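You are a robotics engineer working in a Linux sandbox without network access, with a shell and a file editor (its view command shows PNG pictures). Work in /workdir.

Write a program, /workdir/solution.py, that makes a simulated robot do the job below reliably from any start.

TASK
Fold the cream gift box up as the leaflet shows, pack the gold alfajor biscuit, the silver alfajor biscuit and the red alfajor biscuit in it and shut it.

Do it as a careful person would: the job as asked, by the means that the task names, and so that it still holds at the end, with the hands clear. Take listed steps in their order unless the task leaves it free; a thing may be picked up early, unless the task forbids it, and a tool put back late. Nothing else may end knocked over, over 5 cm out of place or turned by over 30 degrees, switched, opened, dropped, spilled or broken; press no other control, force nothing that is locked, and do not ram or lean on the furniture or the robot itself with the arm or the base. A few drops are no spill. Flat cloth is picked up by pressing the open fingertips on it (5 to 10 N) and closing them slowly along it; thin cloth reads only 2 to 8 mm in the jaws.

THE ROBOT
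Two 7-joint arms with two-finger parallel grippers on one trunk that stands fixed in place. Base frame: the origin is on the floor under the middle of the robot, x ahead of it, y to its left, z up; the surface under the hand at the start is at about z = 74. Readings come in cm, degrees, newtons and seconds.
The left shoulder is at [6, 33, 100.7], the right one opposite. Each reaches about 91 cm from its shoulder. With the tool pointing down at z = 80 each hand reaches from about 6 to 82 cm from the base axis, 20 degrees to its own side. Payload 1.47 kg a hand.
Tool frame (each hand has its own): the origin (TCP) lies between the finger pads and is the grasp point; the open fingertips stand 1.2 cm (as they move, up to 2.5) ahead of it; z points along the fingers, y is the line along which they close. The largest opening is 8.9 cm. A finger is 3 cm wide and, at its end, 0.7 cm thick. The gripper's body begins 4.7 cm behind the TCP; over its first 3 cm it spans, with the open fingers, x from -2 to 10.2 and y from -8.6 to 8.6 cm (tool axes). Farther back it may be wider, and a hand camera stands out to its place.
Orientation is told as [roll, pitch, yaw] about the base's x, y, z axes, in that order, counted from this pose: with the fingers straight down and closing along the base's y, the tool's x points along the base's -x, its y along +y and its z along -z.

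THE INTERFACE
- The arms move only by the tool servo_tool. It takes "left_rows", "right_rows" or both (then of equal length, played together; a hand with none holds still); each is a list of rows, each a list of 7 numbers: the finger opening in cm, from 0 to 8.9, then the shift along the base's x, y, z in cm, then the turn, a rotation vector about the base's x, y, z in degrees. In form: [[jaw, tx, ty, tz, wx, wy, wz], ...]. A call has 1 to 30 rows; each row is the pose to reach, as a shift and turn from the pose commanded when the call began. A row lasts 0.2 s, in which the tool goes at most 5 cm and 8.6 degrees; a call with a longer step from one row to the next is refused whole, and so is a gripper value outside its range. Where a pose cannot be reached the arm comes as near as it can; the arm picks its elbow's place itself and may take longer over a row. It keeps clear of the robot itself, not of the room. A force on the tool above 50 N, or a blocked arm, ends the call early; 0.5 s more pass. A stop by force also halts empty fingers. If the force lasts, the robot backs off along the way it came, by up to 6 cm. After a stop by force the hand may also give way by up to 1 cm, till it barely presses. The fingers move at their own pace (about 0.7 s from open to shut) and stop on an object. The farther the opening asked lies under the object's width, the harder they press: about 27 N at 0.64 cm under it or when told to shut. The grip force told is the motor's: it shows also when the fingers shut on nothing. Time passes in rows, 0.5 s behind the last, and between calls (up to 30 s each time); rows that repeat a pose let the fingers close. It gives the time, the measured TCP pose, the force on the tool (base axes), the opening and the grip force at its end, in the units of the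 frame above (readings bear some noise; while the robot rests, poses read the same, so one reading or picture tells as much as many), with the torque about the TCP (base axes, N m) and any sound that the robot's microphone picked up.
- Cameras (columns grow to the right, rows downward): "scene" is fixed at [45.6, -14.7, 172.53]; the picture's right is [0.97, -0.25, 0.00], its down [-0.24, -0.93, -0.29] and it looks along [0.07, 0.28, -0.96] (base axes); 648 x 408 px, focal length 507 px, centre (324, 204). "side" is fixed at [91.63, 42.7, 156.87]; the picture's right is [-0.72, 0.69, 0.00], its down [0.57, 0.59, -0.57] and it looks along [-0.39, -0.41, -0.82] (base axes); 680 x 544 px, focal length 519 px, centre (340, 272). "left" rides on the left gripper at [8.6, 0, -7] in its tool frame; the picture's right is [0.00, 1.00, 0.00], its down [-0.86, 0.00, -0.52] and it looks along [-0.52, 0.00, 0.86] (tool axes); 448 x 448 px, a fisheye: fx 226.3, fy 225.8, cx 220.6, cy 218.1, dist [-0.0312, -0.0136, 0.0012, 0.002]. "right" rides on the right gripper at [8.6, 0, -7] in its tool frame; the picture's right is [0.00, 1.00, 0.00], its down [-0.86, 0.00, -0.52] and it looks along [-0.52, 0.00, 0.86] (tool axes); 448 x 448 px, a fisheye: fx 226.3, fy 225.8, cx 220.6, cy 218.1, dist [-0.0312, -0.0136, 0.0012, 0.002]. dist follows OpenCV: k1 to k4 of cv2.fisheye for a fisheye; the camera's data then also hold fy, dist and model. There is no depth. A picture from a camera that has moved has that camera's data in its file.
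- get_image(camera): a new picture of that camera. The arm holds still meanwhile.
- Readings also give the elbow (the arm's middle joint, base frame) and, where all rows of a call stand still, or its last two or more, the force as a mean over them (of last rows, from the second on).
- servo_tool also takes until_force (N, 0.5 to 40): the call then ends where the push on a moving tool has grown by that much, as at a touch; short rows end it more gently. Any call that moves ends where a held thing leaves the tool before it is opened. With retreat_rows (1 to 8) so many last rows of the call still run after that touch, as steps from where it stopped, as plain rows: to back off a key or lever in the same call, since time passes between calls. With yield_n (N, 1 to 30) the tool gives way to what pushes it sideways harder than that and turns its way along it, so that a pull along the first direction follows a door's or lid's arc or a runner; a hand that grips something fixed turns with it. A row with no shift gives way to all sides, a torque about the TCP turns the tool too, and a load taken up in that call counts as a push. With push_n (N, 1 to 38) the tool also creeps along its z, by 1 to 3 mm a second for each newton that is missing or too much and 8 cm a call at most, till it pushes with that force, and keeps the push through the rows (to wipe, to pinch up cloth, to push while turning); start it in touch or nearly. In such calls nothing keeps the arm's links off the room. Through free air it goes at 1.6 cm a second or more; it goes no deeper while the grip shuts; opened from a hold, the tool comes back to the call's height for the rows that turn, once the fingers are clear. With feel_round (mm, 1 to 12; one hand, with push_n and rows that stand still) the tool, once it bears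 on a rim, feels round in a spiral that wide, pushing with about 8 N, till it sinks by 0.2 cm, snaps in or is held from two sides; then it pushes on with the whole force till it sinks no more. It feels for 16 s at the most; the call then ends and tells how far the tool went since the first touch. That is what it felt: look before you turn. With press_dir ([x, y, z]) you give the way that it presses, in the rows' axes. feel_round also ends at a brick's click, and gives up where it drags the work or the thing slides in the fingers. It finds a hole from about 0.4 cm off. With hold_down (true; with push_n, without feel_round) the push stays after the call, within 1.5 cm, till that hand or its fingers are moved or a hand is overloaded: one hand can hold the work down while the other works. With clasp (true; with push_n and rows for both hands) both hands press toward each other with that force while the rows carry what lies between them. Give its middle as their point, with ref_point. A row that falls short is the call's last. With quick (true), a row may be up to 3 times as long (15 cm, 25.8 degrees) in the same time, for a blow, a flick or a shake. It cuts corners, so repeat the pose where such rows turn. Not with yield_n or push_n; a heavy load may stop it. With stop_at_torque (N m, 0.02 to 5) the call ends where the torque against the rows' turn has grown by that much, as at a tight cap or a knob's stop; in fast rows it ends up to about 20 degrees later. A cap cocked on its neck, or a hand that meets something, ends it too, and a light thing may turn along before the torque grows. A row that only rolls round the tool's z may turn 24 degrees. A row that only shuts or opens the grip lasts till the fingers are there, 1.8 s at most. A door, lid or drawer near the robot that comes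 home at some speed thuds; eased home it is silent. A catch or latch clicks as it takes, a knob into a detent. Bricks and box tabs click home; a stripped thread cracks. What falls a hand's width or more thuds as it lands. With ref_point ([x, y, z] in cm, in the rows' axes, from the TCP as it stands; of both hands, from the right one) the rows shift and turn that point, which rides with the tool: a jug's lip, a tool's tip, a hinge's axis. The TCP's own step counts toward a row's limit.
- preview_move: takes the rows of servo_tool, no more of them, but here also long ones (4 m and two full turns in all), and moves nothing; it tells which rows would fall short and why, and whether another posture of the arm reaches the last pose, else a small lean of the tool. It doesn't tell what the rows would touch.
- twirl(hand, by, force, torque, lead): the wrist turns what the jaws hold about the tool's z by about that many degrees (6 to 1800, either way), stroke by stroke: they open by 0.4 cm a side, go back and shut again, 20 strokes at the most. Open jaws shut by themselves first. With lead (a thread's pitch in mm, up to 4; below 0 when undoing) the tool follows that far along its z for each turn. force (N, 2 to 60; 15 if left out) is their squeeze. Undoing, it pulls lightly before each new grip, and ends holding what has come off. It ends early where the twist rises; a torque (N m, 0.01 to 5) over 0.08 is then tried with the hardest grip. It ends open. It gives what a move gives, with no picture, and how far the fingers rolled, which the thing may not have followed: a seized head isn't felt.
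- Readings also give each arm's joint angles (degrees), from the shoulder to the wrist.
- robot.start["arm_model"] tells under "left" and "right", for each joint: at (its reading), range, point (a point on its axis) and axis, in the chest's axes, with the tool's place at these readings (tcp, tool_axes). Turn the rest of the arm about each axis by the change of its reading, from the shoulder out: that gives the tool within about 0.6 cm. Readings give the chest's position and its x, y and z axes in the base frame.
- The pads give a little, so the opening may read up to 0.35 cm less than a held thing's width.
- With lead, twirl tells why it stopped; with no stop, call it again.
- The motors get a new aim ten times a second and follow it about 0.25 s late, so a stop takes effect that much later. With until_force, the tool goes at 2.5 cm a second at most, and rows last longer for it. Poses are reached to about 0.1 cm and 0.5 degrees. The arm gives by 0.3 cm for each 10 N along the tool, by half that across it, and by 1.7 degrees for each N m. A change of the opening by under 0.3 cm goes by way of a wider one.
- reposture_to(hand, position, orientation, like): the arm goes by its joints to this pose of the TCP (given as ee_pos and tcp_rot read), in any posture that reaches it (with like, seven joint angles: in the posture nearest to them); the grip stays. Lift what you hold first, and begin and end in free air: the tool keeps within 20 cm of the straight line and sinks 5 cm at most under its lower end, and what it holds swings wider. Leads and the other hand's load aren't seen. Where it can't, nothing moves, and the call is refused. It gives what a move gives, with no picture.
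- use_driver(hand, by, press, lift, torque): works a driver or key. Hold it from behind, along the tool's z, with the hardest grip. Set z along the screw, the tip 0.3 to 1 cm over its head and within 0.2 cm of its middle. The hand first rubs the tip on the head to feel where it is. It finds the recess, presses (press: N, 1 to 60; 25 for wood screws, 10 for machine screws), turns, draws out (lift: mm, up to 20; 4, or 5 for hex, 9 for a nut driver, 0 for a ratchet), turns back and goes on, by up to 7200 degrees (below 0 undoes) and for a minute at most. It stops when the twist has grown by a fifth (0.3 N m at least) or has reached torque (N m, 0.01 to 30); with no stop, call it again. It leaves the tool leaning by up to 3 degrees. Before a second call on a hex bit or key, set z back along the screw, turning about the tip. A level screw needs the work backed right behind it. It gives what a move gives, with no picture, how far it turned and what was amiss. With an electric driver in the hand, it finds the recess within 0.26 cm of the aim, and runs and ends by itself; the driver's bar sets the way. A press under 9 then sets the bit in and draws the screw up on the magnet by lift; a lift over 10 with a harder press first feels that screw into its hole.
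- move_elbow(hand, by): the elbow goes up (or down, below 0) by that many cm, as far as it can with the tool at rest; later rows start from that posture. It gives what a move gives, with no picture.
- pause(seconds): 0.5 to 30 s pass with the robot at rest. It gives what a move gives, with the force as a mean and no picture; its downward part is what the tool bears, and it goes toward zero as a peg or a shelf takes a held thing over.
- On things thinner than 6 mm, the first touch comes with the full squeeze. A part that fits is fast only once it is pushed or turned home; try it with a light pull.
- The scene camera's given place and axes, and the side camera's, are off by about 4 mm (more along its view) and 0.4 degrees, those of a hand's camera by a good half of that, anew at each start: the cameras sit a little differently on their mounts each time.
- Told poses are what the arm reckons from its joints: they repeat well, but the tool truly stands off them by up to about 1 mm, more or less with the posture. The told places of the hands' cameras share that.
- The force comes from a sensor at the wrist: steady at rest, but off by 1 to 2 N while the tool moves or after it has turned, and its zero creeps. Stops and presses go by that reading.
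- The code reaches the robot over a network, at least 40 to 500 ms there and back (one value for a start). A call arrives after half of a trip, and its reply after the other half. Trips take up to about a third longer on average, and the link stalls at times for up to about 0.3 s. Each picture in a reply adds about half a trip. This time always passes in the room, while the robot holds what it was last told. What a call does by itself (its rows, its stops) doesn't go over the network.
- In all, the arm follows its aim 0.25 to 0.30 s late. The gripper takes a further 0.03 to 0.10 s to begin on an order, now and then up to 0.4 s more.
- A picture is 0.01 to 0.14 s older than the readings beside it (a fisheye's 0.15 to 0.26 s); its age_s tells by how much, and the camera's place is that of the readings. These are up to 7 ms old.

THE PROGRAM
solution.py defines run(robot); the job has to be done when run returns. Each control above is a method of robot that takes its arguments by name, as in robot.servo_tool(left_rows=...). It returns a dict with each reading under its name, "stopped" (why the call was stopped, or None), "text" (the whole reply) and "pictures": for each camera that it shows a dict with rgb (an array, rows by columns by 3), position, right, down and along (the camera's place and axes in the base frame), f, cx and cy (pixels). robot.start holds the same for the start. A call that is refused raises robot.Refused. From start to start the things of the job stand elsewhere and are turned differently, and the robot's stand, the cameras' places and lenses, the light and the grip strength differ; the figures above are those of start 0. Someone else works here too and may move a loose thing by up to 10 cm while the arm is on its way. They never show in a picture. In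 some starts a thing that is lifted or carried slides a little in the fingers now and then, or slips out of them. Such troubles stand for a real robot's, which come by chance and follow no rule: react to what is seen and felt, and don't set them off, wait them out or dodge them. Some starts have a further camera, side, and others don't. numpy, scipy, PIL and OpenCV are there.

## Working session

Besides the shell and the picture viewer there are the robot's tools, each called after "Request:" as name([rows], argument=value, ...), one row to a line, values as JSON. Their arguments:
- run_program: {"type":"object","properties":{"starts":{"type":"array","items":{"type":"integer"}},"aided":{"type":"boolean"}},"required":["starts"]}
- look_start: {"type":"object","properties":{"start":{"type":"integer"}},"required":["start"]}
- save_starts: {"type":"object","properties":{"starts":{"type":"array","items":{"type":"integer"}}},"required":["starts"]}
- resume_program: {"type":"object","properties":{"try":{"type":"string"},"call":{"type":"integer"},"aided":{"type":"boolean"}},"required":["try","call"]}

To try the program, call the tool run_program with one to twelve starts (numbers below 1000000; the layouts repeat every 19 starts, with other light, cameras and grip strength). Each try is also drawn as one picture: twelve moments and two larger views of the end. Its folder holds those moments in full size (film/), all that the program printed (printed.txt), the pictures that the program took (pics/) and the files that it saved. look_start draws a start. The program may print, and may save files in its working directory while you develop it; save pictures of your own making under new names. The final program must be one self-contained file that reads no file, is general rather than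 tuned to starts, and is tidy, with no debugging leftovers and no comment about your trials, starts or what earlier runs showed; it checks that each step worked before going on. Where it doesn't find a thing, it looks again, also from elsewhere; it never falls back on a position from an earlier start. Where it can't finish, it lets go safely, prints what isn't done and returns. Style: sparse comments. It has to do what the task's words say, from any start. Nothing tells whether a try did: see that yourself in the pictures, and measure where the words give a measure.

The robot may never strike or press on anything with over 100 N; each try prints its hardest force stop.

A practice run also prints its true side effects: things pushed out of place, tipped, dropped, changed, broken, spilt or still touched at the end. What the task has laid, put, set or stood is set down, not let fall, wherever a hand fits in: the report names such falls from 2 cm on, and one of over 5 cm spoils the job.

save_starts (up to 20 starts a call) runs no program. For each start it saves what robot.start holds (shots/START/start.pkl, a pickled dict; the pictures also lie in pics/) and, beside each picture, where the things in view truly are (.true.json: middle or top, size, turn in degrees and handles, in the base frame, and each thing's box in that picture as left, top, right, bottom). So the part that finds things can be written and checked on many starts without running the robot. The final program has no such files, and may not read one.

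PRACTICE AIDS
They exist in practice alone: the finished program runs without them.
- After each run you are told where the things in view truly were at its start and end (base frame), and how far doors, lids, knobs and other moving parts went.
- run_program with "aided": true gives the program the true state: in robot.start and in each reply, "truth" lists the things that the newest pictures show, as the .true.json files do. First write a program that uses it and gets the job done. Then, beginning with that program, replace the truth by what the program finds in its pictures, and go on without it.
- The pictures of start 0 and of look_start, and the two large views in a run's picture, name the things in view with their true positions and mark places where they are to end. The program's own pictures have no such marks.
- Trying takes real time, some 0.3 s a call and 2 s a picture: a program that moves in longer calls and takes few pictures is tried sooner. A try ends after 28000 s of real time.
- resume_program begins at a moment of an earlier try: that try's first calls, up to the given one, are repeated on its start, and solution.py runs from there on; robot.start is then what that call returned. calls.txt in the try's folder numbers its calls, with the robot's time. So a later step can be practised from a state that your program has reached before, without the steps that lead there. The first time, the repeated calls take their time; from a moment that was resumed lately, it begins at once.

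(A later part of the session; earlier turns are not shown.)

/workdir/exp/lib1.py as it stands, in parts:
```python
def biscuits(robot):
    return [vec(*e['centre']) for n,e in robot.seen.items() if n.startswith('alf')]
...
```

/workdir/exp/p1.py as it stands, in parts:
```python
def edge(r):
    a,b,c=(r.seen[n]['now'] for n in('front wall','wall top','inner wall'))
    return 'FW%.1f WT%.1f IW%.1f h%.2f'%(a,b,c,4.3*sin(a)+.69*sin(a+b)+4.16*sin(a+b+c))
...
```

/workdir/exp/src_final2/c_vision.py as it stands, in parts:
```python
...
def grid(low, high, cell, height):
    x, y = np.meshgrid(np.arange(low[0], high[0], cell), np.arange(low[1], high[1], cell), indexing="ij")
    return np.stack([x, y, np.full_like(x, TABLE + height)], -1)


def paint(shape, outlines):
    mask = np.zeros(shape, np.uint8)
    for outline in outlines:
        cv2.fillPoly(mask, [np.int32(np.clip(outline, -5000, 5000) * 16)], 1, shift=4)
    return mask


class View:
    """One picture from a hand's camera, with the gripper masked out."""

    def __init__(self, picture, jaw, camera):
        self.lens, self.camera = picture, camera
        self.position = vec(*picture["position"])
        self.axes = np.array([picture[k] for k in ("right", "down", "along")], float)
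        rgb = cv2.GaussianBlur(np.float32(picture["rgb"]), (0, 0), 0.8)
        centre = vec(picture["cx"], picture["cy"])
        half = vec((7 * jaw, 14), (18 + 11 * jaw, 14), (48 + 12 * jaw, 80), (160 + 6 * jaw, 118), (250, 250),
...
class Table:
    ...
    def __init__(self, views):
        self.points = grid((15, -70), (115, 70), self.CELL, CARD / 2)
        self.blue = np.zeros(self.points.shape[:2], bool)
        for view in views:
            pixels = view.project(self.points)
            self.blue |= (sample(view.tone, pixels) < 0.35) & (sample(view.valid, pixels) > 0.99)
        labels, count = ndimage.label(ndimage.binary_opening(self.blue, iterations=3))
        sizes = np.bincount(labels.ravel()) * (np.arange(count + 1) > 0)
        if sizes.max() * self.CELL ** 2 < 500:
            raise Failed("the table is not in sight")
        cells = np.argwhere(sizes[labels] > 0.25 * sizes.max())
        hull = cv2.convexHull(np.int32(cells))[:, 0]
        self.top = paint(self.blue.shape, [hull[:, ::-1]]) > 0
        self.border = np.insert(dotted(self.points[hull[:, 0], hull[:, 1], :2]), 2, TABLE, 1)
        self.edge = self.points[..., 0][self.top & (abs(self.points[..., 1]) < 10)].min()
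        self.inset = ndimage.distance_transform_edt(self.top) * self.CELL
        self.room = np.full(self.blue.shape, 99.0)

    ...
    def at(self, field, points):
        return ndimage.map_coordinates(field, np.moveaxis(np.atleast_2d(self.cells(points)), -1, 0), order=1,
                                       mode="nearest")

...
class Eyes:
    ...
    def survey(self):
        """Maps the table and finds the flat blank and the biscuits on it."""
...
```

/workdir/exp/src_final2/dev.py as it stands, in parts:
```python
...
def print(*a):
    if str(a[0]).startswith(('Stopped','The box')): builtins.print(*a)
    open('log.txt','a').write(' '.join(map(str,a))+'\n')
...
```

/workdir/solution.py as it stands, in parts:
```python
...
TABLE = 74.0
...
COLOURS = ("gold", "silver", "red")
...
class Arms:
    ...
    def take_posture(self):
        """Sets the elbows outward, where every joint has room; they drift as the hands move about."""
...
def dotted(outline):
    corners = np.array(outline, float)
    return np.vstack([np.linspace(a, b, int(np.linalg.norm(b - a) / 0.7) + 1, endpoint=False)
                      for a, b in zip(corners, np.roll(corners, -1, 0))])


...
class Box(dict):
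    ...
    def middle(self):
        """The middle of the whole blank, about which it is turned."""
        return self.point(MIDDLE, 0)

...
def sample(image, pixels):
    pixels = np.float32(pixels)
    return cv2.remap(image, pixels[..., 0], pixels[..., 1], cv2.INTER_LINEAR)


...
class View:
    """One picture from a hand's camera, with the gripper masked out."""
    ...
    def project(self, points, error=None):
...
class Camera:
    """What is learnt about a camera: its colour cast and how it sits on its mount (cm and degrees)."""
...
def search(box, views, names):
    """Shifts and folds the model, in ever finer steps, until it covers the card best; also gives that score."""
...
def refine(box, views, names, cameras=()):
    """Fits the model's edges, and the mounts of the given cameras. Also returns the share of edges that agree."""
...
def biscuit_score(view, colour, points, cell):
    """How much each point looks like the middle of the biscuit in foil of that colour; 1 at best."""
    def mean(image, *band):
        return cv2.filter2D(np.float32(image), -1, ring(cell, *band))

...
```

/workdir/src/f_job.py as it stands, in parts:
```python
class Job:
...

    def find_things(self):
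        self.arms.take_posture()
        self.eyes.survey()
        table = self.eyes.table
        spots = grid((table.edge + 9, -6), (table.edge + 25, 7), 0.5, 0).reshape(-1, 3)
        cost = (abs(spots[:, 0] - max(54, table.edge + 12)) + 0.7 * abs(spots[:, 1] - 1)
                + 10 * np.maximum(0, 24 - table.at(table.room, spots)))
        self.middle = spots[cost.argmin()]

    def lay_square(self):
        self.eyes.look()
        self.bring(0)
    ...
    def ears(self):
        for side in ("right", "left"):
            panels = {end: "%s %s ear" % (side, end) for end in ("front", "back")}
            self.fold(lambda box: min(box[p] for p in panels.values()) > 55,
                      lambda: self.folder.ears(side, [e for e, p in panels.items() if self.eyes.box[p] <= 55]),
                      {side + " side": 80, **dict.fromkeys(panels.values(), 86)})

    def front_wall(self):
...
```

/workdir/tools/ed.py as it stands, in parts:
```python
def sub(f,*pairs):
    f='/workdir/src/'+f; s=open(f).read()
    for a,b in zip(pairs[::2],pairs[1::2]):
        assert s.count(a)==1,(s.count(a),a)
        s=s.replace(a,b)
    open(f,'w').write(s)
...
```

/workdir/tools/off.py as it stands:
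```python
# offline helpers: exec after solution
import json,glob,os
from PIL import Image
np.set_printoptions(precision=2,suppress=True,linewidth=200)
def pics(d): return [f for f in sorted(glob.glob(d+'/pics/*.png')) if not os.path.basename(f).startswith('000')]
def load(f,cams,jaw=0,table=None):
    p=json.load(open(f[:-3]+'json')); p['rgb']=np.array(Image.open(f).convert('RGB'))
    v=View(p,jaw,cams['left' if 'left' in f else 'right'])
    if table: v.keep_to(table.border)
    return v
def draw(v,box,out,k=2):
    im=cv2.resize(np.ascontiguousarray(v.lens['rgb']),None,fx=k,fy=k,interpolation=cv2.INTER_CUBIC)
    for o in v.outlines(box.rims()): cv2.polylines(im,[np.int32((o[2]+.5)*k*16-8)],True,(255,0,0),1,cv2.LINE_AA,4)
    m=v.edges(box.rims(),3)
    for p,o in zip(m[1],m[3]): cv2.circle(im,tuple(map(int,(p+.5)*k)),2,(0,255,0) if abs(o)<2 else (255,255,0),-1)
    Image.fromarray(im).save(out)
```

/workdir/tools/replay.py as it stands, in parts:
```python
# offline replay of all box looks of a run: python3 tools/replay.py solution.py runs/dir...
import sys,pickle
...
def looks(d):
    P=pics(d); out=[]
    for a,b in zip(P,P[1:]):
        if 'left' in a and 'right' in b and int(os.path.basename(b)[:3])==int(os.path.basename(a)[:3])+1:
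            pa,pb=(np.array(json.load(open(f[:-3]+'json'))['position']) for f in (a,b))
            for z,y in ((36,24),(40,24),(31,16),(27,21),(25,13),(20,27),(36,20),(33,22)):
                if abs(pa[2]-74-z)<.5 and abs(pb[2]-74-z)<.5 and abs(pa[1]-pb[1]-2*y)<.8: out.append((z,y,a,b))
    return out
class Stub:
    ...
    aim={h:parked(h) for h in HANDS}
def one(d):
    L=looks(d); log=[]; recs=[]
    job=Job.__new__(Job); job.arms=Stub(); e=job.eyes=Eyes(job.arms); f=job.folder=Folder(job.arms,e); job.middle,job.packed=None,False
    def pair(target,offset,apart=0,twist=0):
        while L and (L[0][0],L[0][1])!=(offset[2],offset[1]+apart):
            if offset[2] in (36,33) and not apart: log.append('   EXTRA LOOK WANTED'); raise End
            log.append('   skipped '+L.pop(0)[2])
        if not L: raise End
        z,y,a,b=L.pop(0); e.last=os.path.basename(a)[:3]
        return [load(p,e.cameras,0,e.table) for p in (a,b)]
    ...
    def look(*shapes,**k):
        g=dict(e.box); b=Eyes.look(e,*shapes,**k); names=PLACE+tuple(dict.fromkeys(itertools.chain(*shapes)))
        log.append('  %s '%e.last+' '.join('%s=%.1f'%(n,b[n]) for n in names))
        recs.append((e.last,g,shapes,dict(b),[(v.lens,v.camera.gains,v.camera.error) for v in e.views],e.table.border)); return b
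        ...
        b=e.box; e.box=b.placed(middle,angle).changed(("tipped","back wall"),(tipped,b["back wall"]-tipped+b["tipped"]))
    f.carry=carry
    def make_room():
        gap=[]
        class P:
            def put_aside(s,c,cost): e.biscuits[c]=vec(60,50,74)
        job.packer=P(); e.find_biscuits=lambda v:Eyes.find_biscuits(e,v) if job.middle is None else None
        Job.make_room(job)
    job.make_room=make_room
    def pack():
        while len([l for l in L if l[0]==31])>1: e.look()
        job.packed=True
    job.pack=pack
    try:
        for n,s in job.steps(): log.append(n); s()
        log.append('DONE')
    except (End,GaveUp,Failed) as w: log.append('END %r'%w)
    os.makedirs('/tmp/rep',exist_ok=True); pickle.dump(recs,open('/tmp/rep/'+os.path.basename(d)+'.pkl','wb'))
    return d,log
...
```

View /workdir/v/m.png

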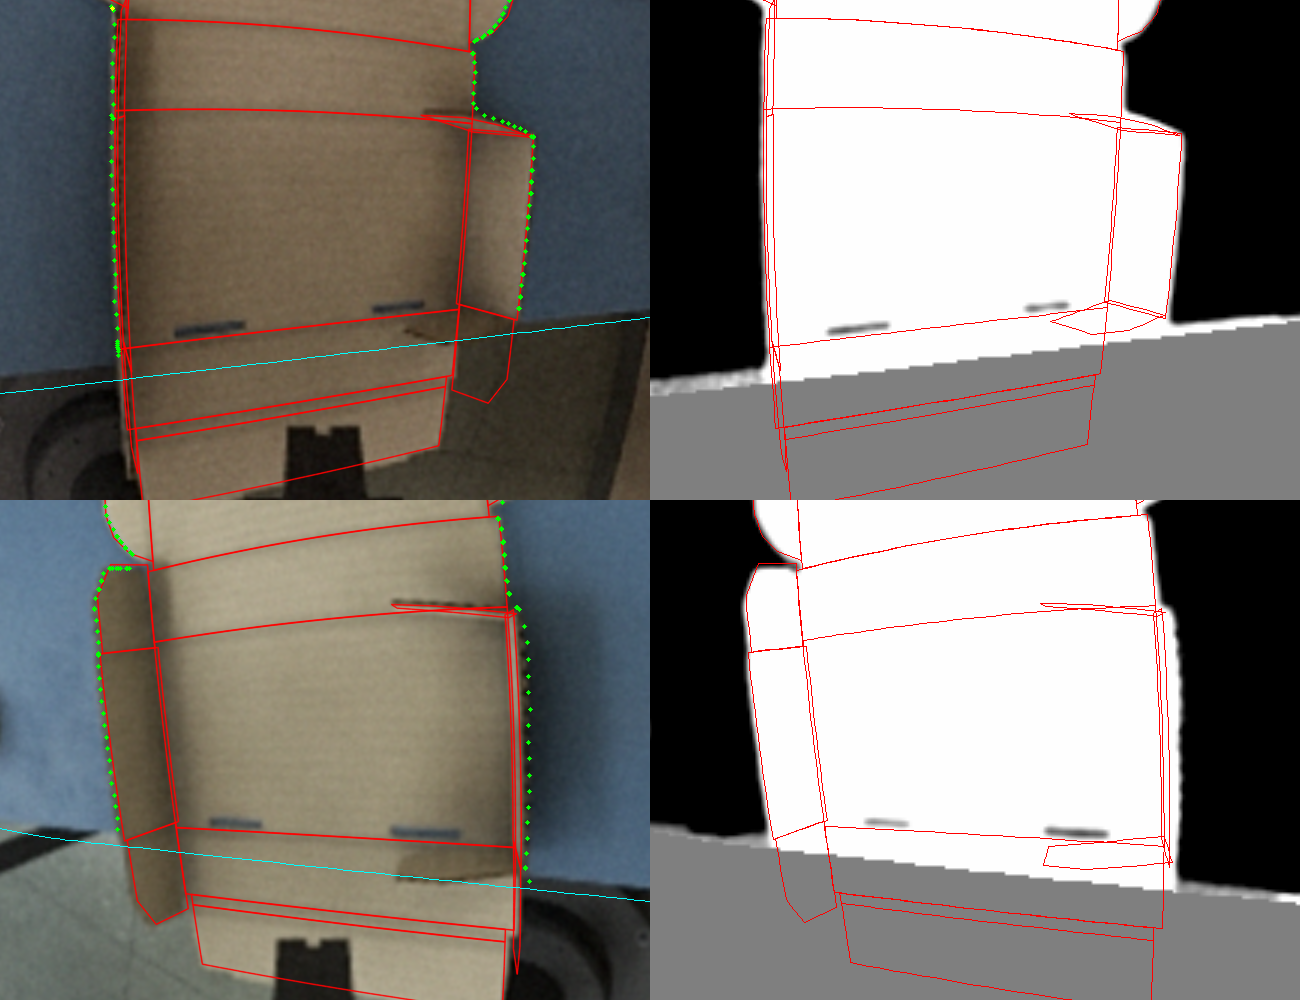

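```bash
cd /workdir && python3 - <<'E'
s=open('tools/replay.py').read()
s=s.replace("def one(d):\n","_search=search; SC=[]\ndef search(box,views,names):\n    b,t=_search(box,views,names); SC.append((t,b)); return b,t\n_refine=refine; Q=[]\ndef refine(*a):\n    b,q=_refine(*a); Q.append(q); return b,q\ndef one(d):\n")
s=s.replace("g=dict(e.box); b=","SC.clear(); g=dict(e.box); b=")
s=s.replace("        log.append('  %s '%e.last+","        riv=[t for t,o in SC if any(abs(o[n]-b[n])>25 for n in names[3:])]; m=max(t for t,_ in SC)-max(riv) if riv else 9999\n        log.append('  %s q=%.2f margin=%d '%(e.last,Q[-1],m)+")
s=s.replace("log.append('DONE')","log.append('DONE edge %.1f'%e.table.edge)")
open('tools/replay.py','w').write(s)
E
export OMP_NUM_THREADS=1 OPENBLAS_NUM_THREADS=1; time python3 tools/replay.py solution.py runs/066* runs/067* > /tmp/rep_old.txt; grep -c . /tmp/rep_old.txt; grep "DONE\|END\|EXTRA\|skipp" /tmp/rep_old.txt | tr '\n' ';'; sed -n 1,34p /tmp/rep_old.txt | cut -c1-150
```

```text
728
DONE edge 38.0;   skipped runs/066_start3003/pics/030_left.png;   skipped runs/066_start3003/pics/054_left.png;   skipped runs/066_start3003/pics/083_left.png;   skipped runs/066_start3003/pics/088_left.png;   skipped runs/066_start3003/pics/093_left.png;   skipped runs/066_start3003/pics/126_left.png;   skipped runs/066_start3003/pics/159_left.png;   skipped runs/066_start3003/pics/188_left.png;   skipped runs/066_start3003/pics/217_left.png;   skipped runs/066_start3003/pics/240_left.png;   skipped runs/066_start3003/pics/305_left.png;   skipped runs/066_start3003/pics/334_left.png;   skipped runs/066_start3003/pics/364_left.png;   skipped runs/066_start3003/pics/386_left.png;   skipped runs/066_start3003/pics/421_left.png;   skipped runs/066_start3003/pics/455_left.png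;   skipped runs/066_start3003/pics/477_left.png;   skipped runs/066_start3003/pics/497_left.png;   skipped runs/066_start3003/pics/520_left.png;   skipped runs/066_start3003/pics/559_left.png;   skipped runs/066_start3003/pics/598_left.png;   skipped runs/066_start3003/pics/620_left.png;   skipped runs/066_start3003/pics/654_left.png;END End();END End();DONE edge 43.0;DONE edge 48.5;DONE edge 38.5;DONE edge 43.5;   skipped runs/066_start3009/pics/091_left.png;   skipped runs/066_start3009/pics/126_left.png;   skipped runs/066_start3009/pics/159_left.png;   skipped runs/066_start3009/pics/188_left.png;   skipped runs/066_start3009/pics/217_left.png;   skipped runs/066_start3009/pics/240_left.png;   skipped runs/066_start3009/pics/302_left.png;   skipped runs/066_start3009/pics/330_left.png;   skipped runs/066_start3009/pics/361_left.png;   skipped runs/066_start3009/pics/383_left.png;   skipped runs/066_start3009/pics/418_left.png;   skipped runs/066_start3009/pics/454_left.png;   skipped runs/066_start3009/pics/476_left.png;   skipped runs/066_start3009/pics/495_left.png;   skipped runs/066_start3009/pics/518_left.png;   skipped runs/066_start3009/pics/558_left.png;   skipped runs/066_start3009/pics/618_left.png;   skipped runs/066_start3009/pics/639_left.png;   skipped runs/066_start3009/pics/673_left.png;END End();DONE edge 33.0;DONE edge 43.0;DONE edge 38.5;DONE edge 43.0;DONE edge 38.5;   skipped runs/067_start3015/pics/158_left.png;   skipped runs/067_start3015/pics/163_left.png;   skipped runs/067_start3015/pics/228_left.png;   skipped runs/067_start3015/pics/285_left.png;   skipped runs/067_start3015/pics/307_left.png;   skipped runs/067_start3015/pics/371_left.png;   skipped runs/067_start3015/pics/398_left.png;   skipped runs/067_start3015/pics/428_left.png;   skipped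 runs/067_start3015/pics/450_left.png;   skipped runs/067_start3015/pics/483_left.png;   skipped runs/067_start3015/pics/518_left.png;   skipped runs/067_start3015/pics/540_left.png;   skipped runs/067_start3015/pics/559_left.png;   skipped runs/067_start3015/pics/582_left.png;   skipped runs/067_start3015/pics/605_left.png;   skipped runs/067_start3015/pics/628_left.png;   skipped runs/067_start3015/pics/649_left.png;   skipped runs/067_start3015/pics/683_left.png;END End();END GaveUp('it does not stay as it should');DONE edge 33.5;DONE edge 33.0;DONE edge 43.5;DONE edge 38.0;   skipped runs/067_start3021/pics/086_left.png;   skipped runs/067_start3021/pics/091_left.png;   skipped runs/067_start3021/pics/159_left.png;   skipped runs/067_start3021/pics/189_left.png;   skipped runs/067_start3021/pics/218_left.png;   skipped runs/067_start3021/pics/306_left.png;   skipped runs/067_start3021/pics/335_left.png;   skipped runs/067_start3021/pics/365_left.png;   skipped runs/067_start3021/pics/387_left.png;   skipped runs/067_start3021/pics/423_left.png;   skipped runs/067_start3021/pics/456_left.png;   skipped runs/067_start3021/pics/478_left.png;   skipped runs/067_start3021/pics/498_left.png;   skipped runs/067_start3021/pics/537_left.png;   skipped runs/067_start3021/pics/560_left.png;   skipped runs/067_start3021/pics/583_left.png;   skipped runs/067_start3021/pics/605_left.png;   skipped runs/067_start3021/pics/639_left.png;END End();   skipped runs/067_start3022/pics/021_left.png;   skipped runs/067_start3022/pics/073_left.png;   skipped runs/067_start3022/pics/101_left.png;   skipped runs/067_start3022/pics/106_left.png;   skipped runs/067_start3022/pics/111_left.png;   skipped runs/067_start3022/pics/146_left.png;   skipped runs/067_start3022/pics/182_left.png;   skipped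 runs/067_start3022/pics/211_left.png;   skipped runs/067_start3022/pics/240_left.png;   skipped runs/067_start3022/pics/262_left.png;   skipped runs/067_start3022/pics/326_left.png;   skipped runs/067_start3022/pics/355_left.png;   skipped runs/067_start3022/pics/385_left.png;   skipped runs/067_start3022/pics/407_left.png;   skipped runs/067_start3022/pics/442_left.png;   skipped runs/067_start3022/pics/476_left.png;   skipped runs/067_start3022/pics/497_left.png;   skipped runs/067_start3022/pics/517_left.png;   skipped runs/067_start3022/pics/540_left.png;   skipped runs/067_start3022/pics/579_left.png;   skipped runs/067_start3022/pics/618_left.png;   skipped runs/067_start3022/pics/640_left.png;   skipped runs/067_start3022/pics/674_left.png;END End();   skipped runs/067_start3023/pics/030_left.png;   skipped runs/067_start3023/pics/055_left.png;   skipped runs/067_start3023/pics/086_left.png;   skipped runs/067_start3023/pics/091_left.png;   skipped runs/067_start3023/pics/096_left.png;   skipped runs/067_start3023/pics/131_left.png;   skipped runs/067_start3023/pics/165_left.png;   skipped runs/067_start3023/pics/195_left.png;   skipped runs/067_start3023/pics/224_left.png;   skipped runs/067_start3023/pics/246_left.png;   skipped runs/067_start3023/pics/309_left.png;   skipped runs/067_start3023/pics/338_left.png;   skipped runs/067_start3023/pics/367_left.png;   skipped runs/067_start3023/pics/389_left.png;   skipped runs/067_start3023/pics/424_left.png;   skipped runs/067_start3023/pics/458_left.png;   skipped runs/067_start3023/pics/480_left.png;   skipped runs/067_start3023/pics/500_left.png;   skipped runs/067_start3023/pics/522_left.png;   skipped runs/067_start3023/pics/562_left.png;   skipped runs/067_start3023/pics/601_left.png;   skipped runs/067_start3023/pics/623_left.png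;   skipped runs/067_start3023/pics/657_left.png;END End();DONE edge 43.0;DONE edge 48.5;runs/066_start3002
finding the things
laying the blank square
  020 q=0.92 margin=9999 x=57.3 y=5.2 angle=-4.7
  045 q=0.93 margin=9999 x=57.3 y=5.2 angle=-4.7
  076 q=0.92 margin=9999 x=51.0 y=1.7 angle=-1.2
folding the sides up
  120 q=0.92 margin=9999 x=51.1 y=1.9 angle=-1.3 left side=83.2
  154 q=0.91 margin=9999 x=51.1 y=1.9 angle=-1.1 right side=82.9
turning the ears in
  184 q=0.94 margin=9999 x=51.1 y=1.9 angle=-1.2 right side=76.4 right front ear=81.8 right back ear=85.9
  213 q=0.95 margin=9999 x=51.0 y=1.9 angle=-1.3 left side=77.9 left front ear=86.0 left back ear=86.3
folding and locking the front wall
  236 q=0.90 margin=9999 x=54.0 y=-3.4 angle=89.6
  299 q=0.98 margin=173 x=53.9 y=-3.4 angle=89.1 front wall=86.0 wall top=102.0 inner wall=89.8 left side=91.0 right side=88.9
folding the back wall
  327 q=0.95 margin=9999 x=53.9 y=-3.4 angle=89.3 tipped=42.3 back wall=0.2
folding the lid's flap and wings
  357 q=0.95 margin=9999 x=53.9 y=-3.5 angle=89.3 flap=53.4
  379 q=0.98 margin=9999 x=47.6 y=1.1 angle=-0.5 tipped=42.2 back wall=-0.0
  414 q=0.99 margin=1136 x=47.6 y=1.1 angle=-0.4 left wing=100.1
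  447 q=0.99 margin=9999 x=47.6 y=1.0 angle=-0.5 right wing=97.4
  469 q=0.95 margin=9999 x=49.7 y=1.0 angle=-0.2 tipped=-0.2 back wall=41.1
  489 q=0.95 margin=9999 x=49.5 y=1.0 angle=-0.2 tipped=0.5
packing the biscuits
  528 q=0.96 margin=9999 x=49.5 y=1.1 angle=-0.3
  559 q=0.97 margin=9999 x=49.5 y=1.1 angle=-0.3
  582 q=0.97 margin=9999 x=49.5 y=1.1 angle=-0.3
  605 q=0.97 margin=9999 x=49.5 y=1.1 angle=-0.3
shutting the lid
  627 q=0.93 margin=9999 x=54.1 y=1.5 angle=89.8 tipped=1.3 back wall=40.9
  661 q=0.99 margin=746 x=54.1 y=0.9 angle=89.1 back wall=81.6 lid=106.5 flap=61.5
DONE edge 38.0
runs/066_start3003
real	1m36.718s
user	3m4.304s
sys	0m1.891s
```

```bash
cd /workdir && python3 - <<'E'
s=open('tools/replay.py').read()
a=s.index("    def make_room():"); b=s.index("    job.make_room=")
s=s[:a]+'''    def make_room():
        if not L: return
        mid=[p for p in pics(d) if int(e.last)+1<int(os.path.basename(p)[:3])<int(os.path.basename(L[0][2])[:3])]
        kinds=''.join('l' if 'left' in p else 'r' for p in mid)
        if not job.packed and kinds.replace('lr',''): e.look()
'''+s[b:]
s=s.replace("log.append('   skipped '+L.pop(0)[2])","log.append('   DESYNC'); raise End")
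open('tools/replay.py','w').write(s)
E
export OMP_NUM_THREADS=1 OPENBLAS_NUM_THREADS=1; python3 tools/replay.py solution.py runs/066* runs/067* > /tmp/rep_old.txt; grep "DONE\|END\|EXTRA\|DESYNC" /tmp/rep_old.txt | tr '\n' ';'; echo
cat > tools/repsum.py <<'E'
import sys,re,collections,numpy as np
D=collections.defaultdict(list)
for l in open(sys.argv[1]):
    if ' q=' in l:
        kv=re.findall(r'([a-z][a-z ]*)=(-?[\d.]+)',l); d={k.strip():float(v) for k,v in kv}
        D[tuple(d)[5:]].append(d)
for k,L in D.items():
    print(len(L),'q>=%.2f'%min(d['q'] for d in L),'margins',sorted(int(d['margin']) for d in L)[:7],*['%s %.0f..%.0f'%(n,min(d[n] for d in L),max(d[n] for d in L)) for n in k],sep=' | ')
E
python3 tools/repsum.py /tmp/rep_old.txt
```

```text
DONE edge 38.0;   DESYNC;END End();END End();DONE edge 43.0;DONE edge 48.5;DONE edge 38.5;DONE edge 43.5;   DESYNC;END End();DONE edge 33.0;DONE edge 43.0;DONE edge 38.5;DONE edge 43.0;DONE edge 38.5;   DESYNC;END End();END GaveUp('it does not stay as it should');DONE edge 33.5;DONE edge 33.0;DONE edge 43.5;DONE edge 38.0;   DESYNC;END End();   DESYNC;END End();   DESYNC;END End();DONE edge 43.0;DONE edge 48.5;
146 | q>=0.86 | margins | [9999, 9999, 9999, 9999, 9999, 9999, 9999]
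18 | q>=0.92 | margins | [9999, 9999, 9999, 9999, 9999, 9999, 9999] | left side 80..85
18 | q>=0.91 | margins | [9999, 9999, 9999, 9999, 9999, 9999, 9999] | right side 81..84
21 | q>=0.92 | margins | [3, 14, 24, 31, 39, 42, 46] | right side 70..80 | right front ear -2..86 | right back ear 82..87
17 | q>=0.95 | margins | [21, 30, 63, 66, 67, 89, 93] | left side 76..80 | left front ear 74..87 | left back ear 84..86
17 | q>=0.91 | margins | [13, 23, 33, 33, 42, 48, 49] | front wall 86..90 | wall top 27..102 | inner wall 26..91 | left side 86..92 | right side 88..90
67 | q>=0.89 | margins | [9999, 9999, 9999, 9999, 9999, 9999, 9999] | tipped -1..46 | back wall -0..44
17 | q>=0.94 | margins | [9999, 9999, 9999, 9999, 9999, 9999, 9999] | flap 52..56
17 | q>=0.98 | margins | [1125, 1136, 1143, 1144, 1148, 1157, 1160] | left wing 98..101
17 | q>=0.98 | margins | [1113, 1132, 1143, 1144, 1159, 1166, 1174] | right wing 97..100
17 | q>=0.89 | margins | [9999, 9999, 9999, 9999, 9999, 9999, 9999] | tipped -1..0
16 | q>=0.98 | margins | [0, 265, 746, 861, 882, 884, 933] | back wall 81..87 | lid 90..117 | flap 62..89
```

```bash
cd /workdir && grep " lid=" /tmp/rep_old.txt | sed 's/x=.*angle=[0-9.]* //' ; grep "front wall=" /tmp/rep_old.txt | sed 's/x=.*angle=[0-9.]* //' | cut -c1-80 | head -17
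cat > /tmp/edge.py <<'E'
import pickle
exec(open('solution.py').read()); exec(open('tools/off.py').read())
for f in sorted(glob.glob('/tmp/rep/*.pkl')):
    R=pickle.load(open(f,'rb'))
    if len(R)<6: continue
    n,g,shapes,b,vs,border=R[5]; out=[]
    for lens,gains,err in vs:
        cam=Camera(); cam.gains,cam.error=gains,err; v=View(lens,0,cam); y=np.sign(v.position[1])*19
        xs=np.arange(25,55,0.1); t=sample(v.tone,v.project(np.stack([xs,0*xs+y,0*xs+74],1)[None]))[0]
        near=border[(abs(border[:,1]-y)<0.6)&(border[:,0]<55)][:,0].mean()
        k=np.flatnonzero((t<0.3)&(xs>near-2.5)); out+=[near,xs[k[0]]-near]
    print(f[-8:-4],np.round(out,1),end='; ')
E
python3 /tmp/edge.py
```

```text
  661 q=0.99 margin=746 back wall=81.6 lid=106.5 flap=61.5
  691 q=0.99 margin=933 back wall=81.8 lid=116.9 flap=71.9
  661 q=1.00 margin=1032 back wall=82.1 lid=94.1 flap=88.0
  664 q=0.99 margin=884 back wall=87.0 lid=90.2 flap=87.6
  718 q=1.01 margin=265 back wall=83.0 lid=109.5 flap=70.5
  681 q=1.00 margin=7706 back wall=85.8 lid=93.8 flap=88.8
  684 q=0.98 margin=882 back wall=84.0 lid=96.4 flap=88.8
  687 q=0.99 margin=861 back wall=81.3 lid=117.0 flap=72.6
  744 q=0.98 margin=997 back wall=82.4 lid=93.4 flap=87.6
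  699 q=0.99 margin=7712 back wall=85.2 lid=92.6 flap=80.8
  620 q=0.99 margin=984 back wall=86.1 lid=91.0 flap=88.8
  682 q=0.99 margin=999 back wall=83.2 lid=93.0 flap=88.8
  751 q=0.99 margin=1022 back wall=84.1 lid=93.2 flap=88.8
  683 q=0.99 margin=1024 back wall=82.6 lid=94.5 flap=88.8
  720 q=0.99 margin=0 back wall=85.3 lid=104.7 flap=68.0
  638 q=1.00 margin=945 back wall=83.7 lid=112.1 flap=71.5
  299 q=0.98 margin=173 front wall=86.0 wall top=102.0 inner wall=89.8 left side
  301 q=0.98 margin=42 front wall=88.5 wall top=45.8 inner wall=90.0 left side=9
  326 q=0.95 margin=33 front wall=89.7 wall top=32.9 inner wall=89.9 left side=8
  300 q=0.99 margin=61 front wall=89.2 wall top=33.0 inner wall=89.9 left side=8
  300 q=0.99 margin=33 front wall=87.0 wall top=100.8 inner wall=91.3 left side=
  407 q=1.00 margin=23 front wall=87.8 wall top=45.9 inner wall=90.0 left side=9
  351 q=0.99 margin=71 front wall=86.9 wall top=91.2 inner wall=90.8 left side=9
  353 q=0.97 margin=13 front wall=87.4 wall top=50.1 inner wall=25.9 left side=8
  356 q=0.99 margin=48 front wall=89.0 wall top=41.0 inner wall=89.8 left side=9
  301 q=0.91 margin=326 front wall=90.3 wall top=26.6 inner wall=89.8 left side=
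  369 q=0.99 margin=66 front wall=89.5 wall top=27.7 inner wall=89.8 left side=9
  305 q=0.99 margin=52 front wall=87.5 wall top=90.4 inner wall=90.0 left side=9
  332 q=0.99 margin=106 front wall=87.1 wall top=101.8 inner wall=90.1 left side
  406 q=0.98 margin=49 front wall=89.6 wall top=36.0 inner wall=89.9 left side=8
  299 q=0.99 margin=86 front wall=86.8 wall top=90.5 inner wall=90.0 left side=8
  322 q=0.91 margin=51 front wall=87.3 wall top=90.3 inner wall=90.0 left side=9
  300 q=0.99 margin=124 front wall=87.2 wall top=101.8 inner wall=89.5 left side
3002 [38.   0.3 38.   0.4]; 3004 [33.   0.7 33.   0.7]; 3005 [43.   0.6 43.2  0.4]; 3006 [48.5  0.2 48.5  0.1]; 3007 [38.5  0.2 38.8 -0.1]; 3008 [43.5  0.2 43.5  0.2]; 3010 [33.   0.7 33.2  0.4]; 3011 [43.   0.6 43.   0.6]; 3012 [38.5  0.  38.5  0.1]; 3013 [43.4  0.2 42.7  0.7]; 3014 [38.5  0.2 38.5  0.1]; 3016 [42.5  1.1 42.8  0.8]; 3017 [33.5  0.4 33.5  0.2]; 3018 [33.   0.6 33.2  0.4]; 3019 [43.5  0.2 43.5  0.2]; 3020 [38.   0.7 38.3  0.2]; 3024 [43.   0.7 43.2  0.5]; 3025 [48.5  0.1 48.5  0.1]; 
```

```bash
cd /workdir && python3 - <<'E'
exec(open('tools/ed.py').read())
sub('c_vision.py','''        cells = np.argwhere(sizes[labels] > 0.25 * sizes.max())
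        hull = cv2.convexHull(np.int32(cells))[:, 0]
        self.top = paint(self.blue.shape, [hull[:, ::-1]]) > 0
        self.border = np.insert(dotted(self.points[hull[:, 0], hull[:, 1], :2]), 2, TABLE, 1)
        self.edge = self.points[..., 0][self.top & (abs(self.points[..., 1]) < 10)].min()
        self.inset = ndimage.distance_transform_edt(self.top) * self.CELL
''','''        self.top = paint(self.blue.shape, [hull(sizes[labels] > 0.25 * sizes.max())[:, ::-1]]) > 0
        self.edge = self.points[..., 0][self.top & (abs(self.points[..., 1]) < 10)].min()
        self.inset = ndimage.distance_transform_edt(self.top) * self.CELL
        # The floor can look like card, so the border keeps safely inside the edge.
        self.border = np.insert(dotted(self.points[tuple(hull(self.inset > 1.2).T)][:, :2]), 2, TABLE, 1)
''','''class View:
''','''def hull(mask):
    return cv2.convexHull(np.int32(np.argwhere(mask)))[:, 0]


class View:
''')
sub('f_job.py','''    def find_things(self):
        self.arms.take_posture()
        self.eyes.survey()
        table = self.eyes.table
        spots = grid((table.edge + 9, -6), (table.edge + 25, 7), 0.5, 0).reshape(-1, 3)
        cost = (abs(spots[:, 0] - max(54, table.edge + 12)) + 0.7 * abs(spots[:, 1] - 1)
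                + 10 * np.maximum(0, 24 - table.at(table.room, spots)))
        self.middle = spots[cost.argmin()]

    def lay_square(self):
''','''    def choose_place(self, inset):
        """The working place: within easy reach, at least so far from the table's edge, with room to turn the box."""
        table = self.eyes.table
        spots = grid((table.edge + 9, -6), (table.edge + 25, 7), 0.5, 0).reshape(-1, 3)
        cost = (abs(spots[:, 0] - max(54, table.edge + inset)) + 0.7 * abs(spots[:, 1] - 1)
                + 10 * np.maximum(0, 24 - table.at(table.room, spots)))
        self.middle = spots[cost.argmin()]

    def find_things(self):
        self.arms.take_posture()
        self.eyes.survey()

    def lay_square(self):
        self.choose_place(14.5)  # the front ears can be checked only with the table behind them
''','''                      {side + " side": 80, **dict.fromkeys(panels.values(), 86)})
''','''                      {side + " side": 80, **dict.fromkeys(panels.values(), 86)}, offset=(-7, 16, 31))
        self.choose_place(12)
''')
E
./build.sh; awk 'length>120' solution.py; sed -i 's/((36,24),(40,24),/((36,24),(40,24),(36,32),(40,32),(36,18),(40,18),/' tools/replay.py
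cat > /tmp/pl.py <<'E'
exec(open('solution.py').read()); exec(open('tools/off.py').read())
for d in sorted(glob.glob('runs/066*')+glob.glob('runs/067*'))[:19]:
    P=pics(d); job=Job.__new__(Job); e=job.eyes=Eyes(None)
    e.pair=lambda *a,**k:[load(P.pop(0),e.cameras,0,e.table) for _ in 'lr']
    n=len(P); e.survey(); o=[]
    for i in (14.5,12): job.choose_place(i); o+=[job.middle[:2],round(e.table.at(e.table.room,job.middle)[0],1)]
    print(d[-4:],'views',n-len(P),'edge',e.table.edge,*o)
E
OMP_NUM_THREADS=1 python3 /tmp/pl.py
```

```text
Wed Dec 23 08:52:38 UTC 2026
3002 views 4 edge 38.0 [54.  1.] 31.3 [54.  1.] 31.3
3003 views 8 edge 38.0 [54.  1.] 29.6 [54.  1.] 29.6
3004 views 4 edge 33.0 [54.  1.] 27.5 [54.  1.] 27.5
3005 views 4 edge 43.0 [57.5  1. ] 32.2 [55.  1.] 34.7
3006 views 4 edge 48.5 [63.  1.] 33.6 [60.5  1. ] 36.1
3007 views 4 edge 38.5 [54.  1.] 27.4 [54.  1.] 27.4
3008 views 4 edge 43.5 [58.  1.] 31.5 [55.5  1. ] 34.0
3009 views 4 edge 38.5 [54.  1.] 29.2 [54.  1.] 29.2
3010 views 4 edge 33.0 [54.  1.] 25.0 [54.  1.] 25.0
3011 views 4 edge 43.0 [57.5  1. ] 31.0 [55.  1.] 33.5
3012 views 4 edge 38.5 [54.  1.] 32.2 [54.  1.] 32.2
3013 views 4 edge 43.0 [57.5  1. ] 34.0 [55.  1.] 36.5
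3014 views 4 edge 38.5 [54.  1.] 24.8 [54.  1.] 24.8
3015 views 4 edge 38.5 [54.  1.] 33.5 [54.  1.] 33.5
3016 views 4 edge 42.5 [57.  1.] 26.8 [54.5  1. ] 29.2
3017 views 4 edge 33.5 [54.  1.] 28.0 [54.  1.] 28.0
3018 views 4 edge 33.0 [54.  1.] 27.2 [54.  1.] 27.2
3019 views 4 edge 43.5 [58.  1.] 29.6 [55.5  1. ] 32.1
3020 views 4 edge 38.0 [54.  1.] 31.0 [54.  1.] 31.0
```

```bash
cd /workdir && cat > /tmp/sv.py <<'E'
exec(open('solution.py').read()); exec(open('tools/off.py').read())
_r=refine
def refine(*a):
    b,q=_r(*a); print('  q %.2f'%q,end=''); return b,q
for d in sorted(glob.glob('runs/066*')+glob.glob('runs/067*')):
    P=pics(d); e=Eyes(None); V=[]
    def pair(*a,**k):
        v=[load(P.pop(0),e.cameras,0,e.table) for _ in 'lr']; V.extend(v); return v
    e.pair=pair; print(d[-4:],end=''); e.survey()
    for c in COLOURS:
        p=e.biscuits[c]; pts=grid(p-6,p+6,1/3,1.4); s=np.array([biscuit_score(v,c,pts,1/3)[14:-14,14:-14].max() for v in V])
        print(' ',c,s if len(V)>4 else np.sort(s)[-2:],end='')
    print()
E
OMP_NUM_THREADS=1 python3 /tmp/sv.py
```

```text
3002  q 0.93  gold [0.74 0.74]  silver [0.44 0.93]  red [0.27 0.72]
3003  q 0.97  q 1.02  gold [ 0.21 -0.    0.    0.09  0.71  0.   -0.   -0.  ]  silver [-0.    0.79  0.04  0.83  0.    0.83 -0.3   0.83]  red [ 0.28  0.    0.72  0.44  0.    0.    0.71 -0.  ]
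3004  q 0.94  gold [0.12 0.59]  silver [0.52 0.93]  red [0.82 0.87]
3005  q 0.97  gold [0.82 0.84]  silver [0.84 0.89]  red [0.65 0.83]
3006  q 0.95  gold [0.19 0.78]  silver [0.01 0.98]  red [0.75 0.77]
3007  q 0.98  gold [0.76 0.8 ]  silver [0.74 0.74]  red [0.26 0.58]
3008  q 1.00  gold [0.2  0.85]  silver [-0.    0.94]  red [0.48 0.77]
3009  q 0.97  gold [0.36 0.74]  silver [0.74 0.82]  red [0.7  0.71]
3010  q 0.93  gold [0.36 0.75]  silver [0.81 0.84]  red [0.69 0.84]
3011  q 0.96  gold [0.21 0.84]  silver [0.05 0.92]  red [0.79 0.86]
3012  q 0.96  gold [0.25 0.8 ]  silver [0.26 0.97]  red [0.8  0.89]
3013  q 0.98  gold [0.22 0.86]  silver [0.31 0.96]  red [0.82 0.86]
3014  q 0.99  gold [0.31 0.82]  silver [0.86 0.95]  red [0.67 0.83]
3015  q 0.96  gold [0.1  0.63]  silver [0.86 0.88]  red [0.19 0.82]
3016  q 0.95  gold [0.14 0.64]  silver [0.93 0.96]  red [0.79 0.82]
3017  q 0.95  gold [0.19 0.8 ]  silver [-0.    0.79]  red [0.46 0.8 ]
3018  q 0.96  gold [0.16 0.77]  silver [-0.    0.87]  red [0.7  0.74]
3019  q 0.94  gold [0.3 0.8]  silver [0.15 0.92]  red [0.84 0.87]
3020  q 0.95  gold [0.17 0.81]  silver [0.88 0.96]  red [0.73 0.76]
3021  q 0.93  gold [0.83 0.85]  silver [0.66 0.94]  red [0.21 0.87]
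3022  q 0.98  gold [0.19 0.69]  silver [0.81 0.89]  red [0.57 0.77]
3023  q 0.94  q 0.94  gold [ 0.34  0.   -0.    0.11  0.77  0.    0.    0.  ]  silver [-0.    0.89 -0.25 -0.   -0.    0.89 -0.45  0.88]  red [ 0.76 -0.    0.7   0.25  0.81  0.    0.   -0.  ]
3024  q 0.95  gold [0.79 0.81]  silver [0.81 0.88]  red [0.55 0.75]
3025  q 0.96  gold [0.22 0.81]  silver [0.   0.96]  red [0.76 0.82]
```

```bash
cd /workdir && cp solution.py exp/solution_final3.py; rm -rf exp/src_final3; cp -r src exp/src_final3; diff exp/solution_final2.py solution.py | grep -c '^[<>]'
```

```text
26
```

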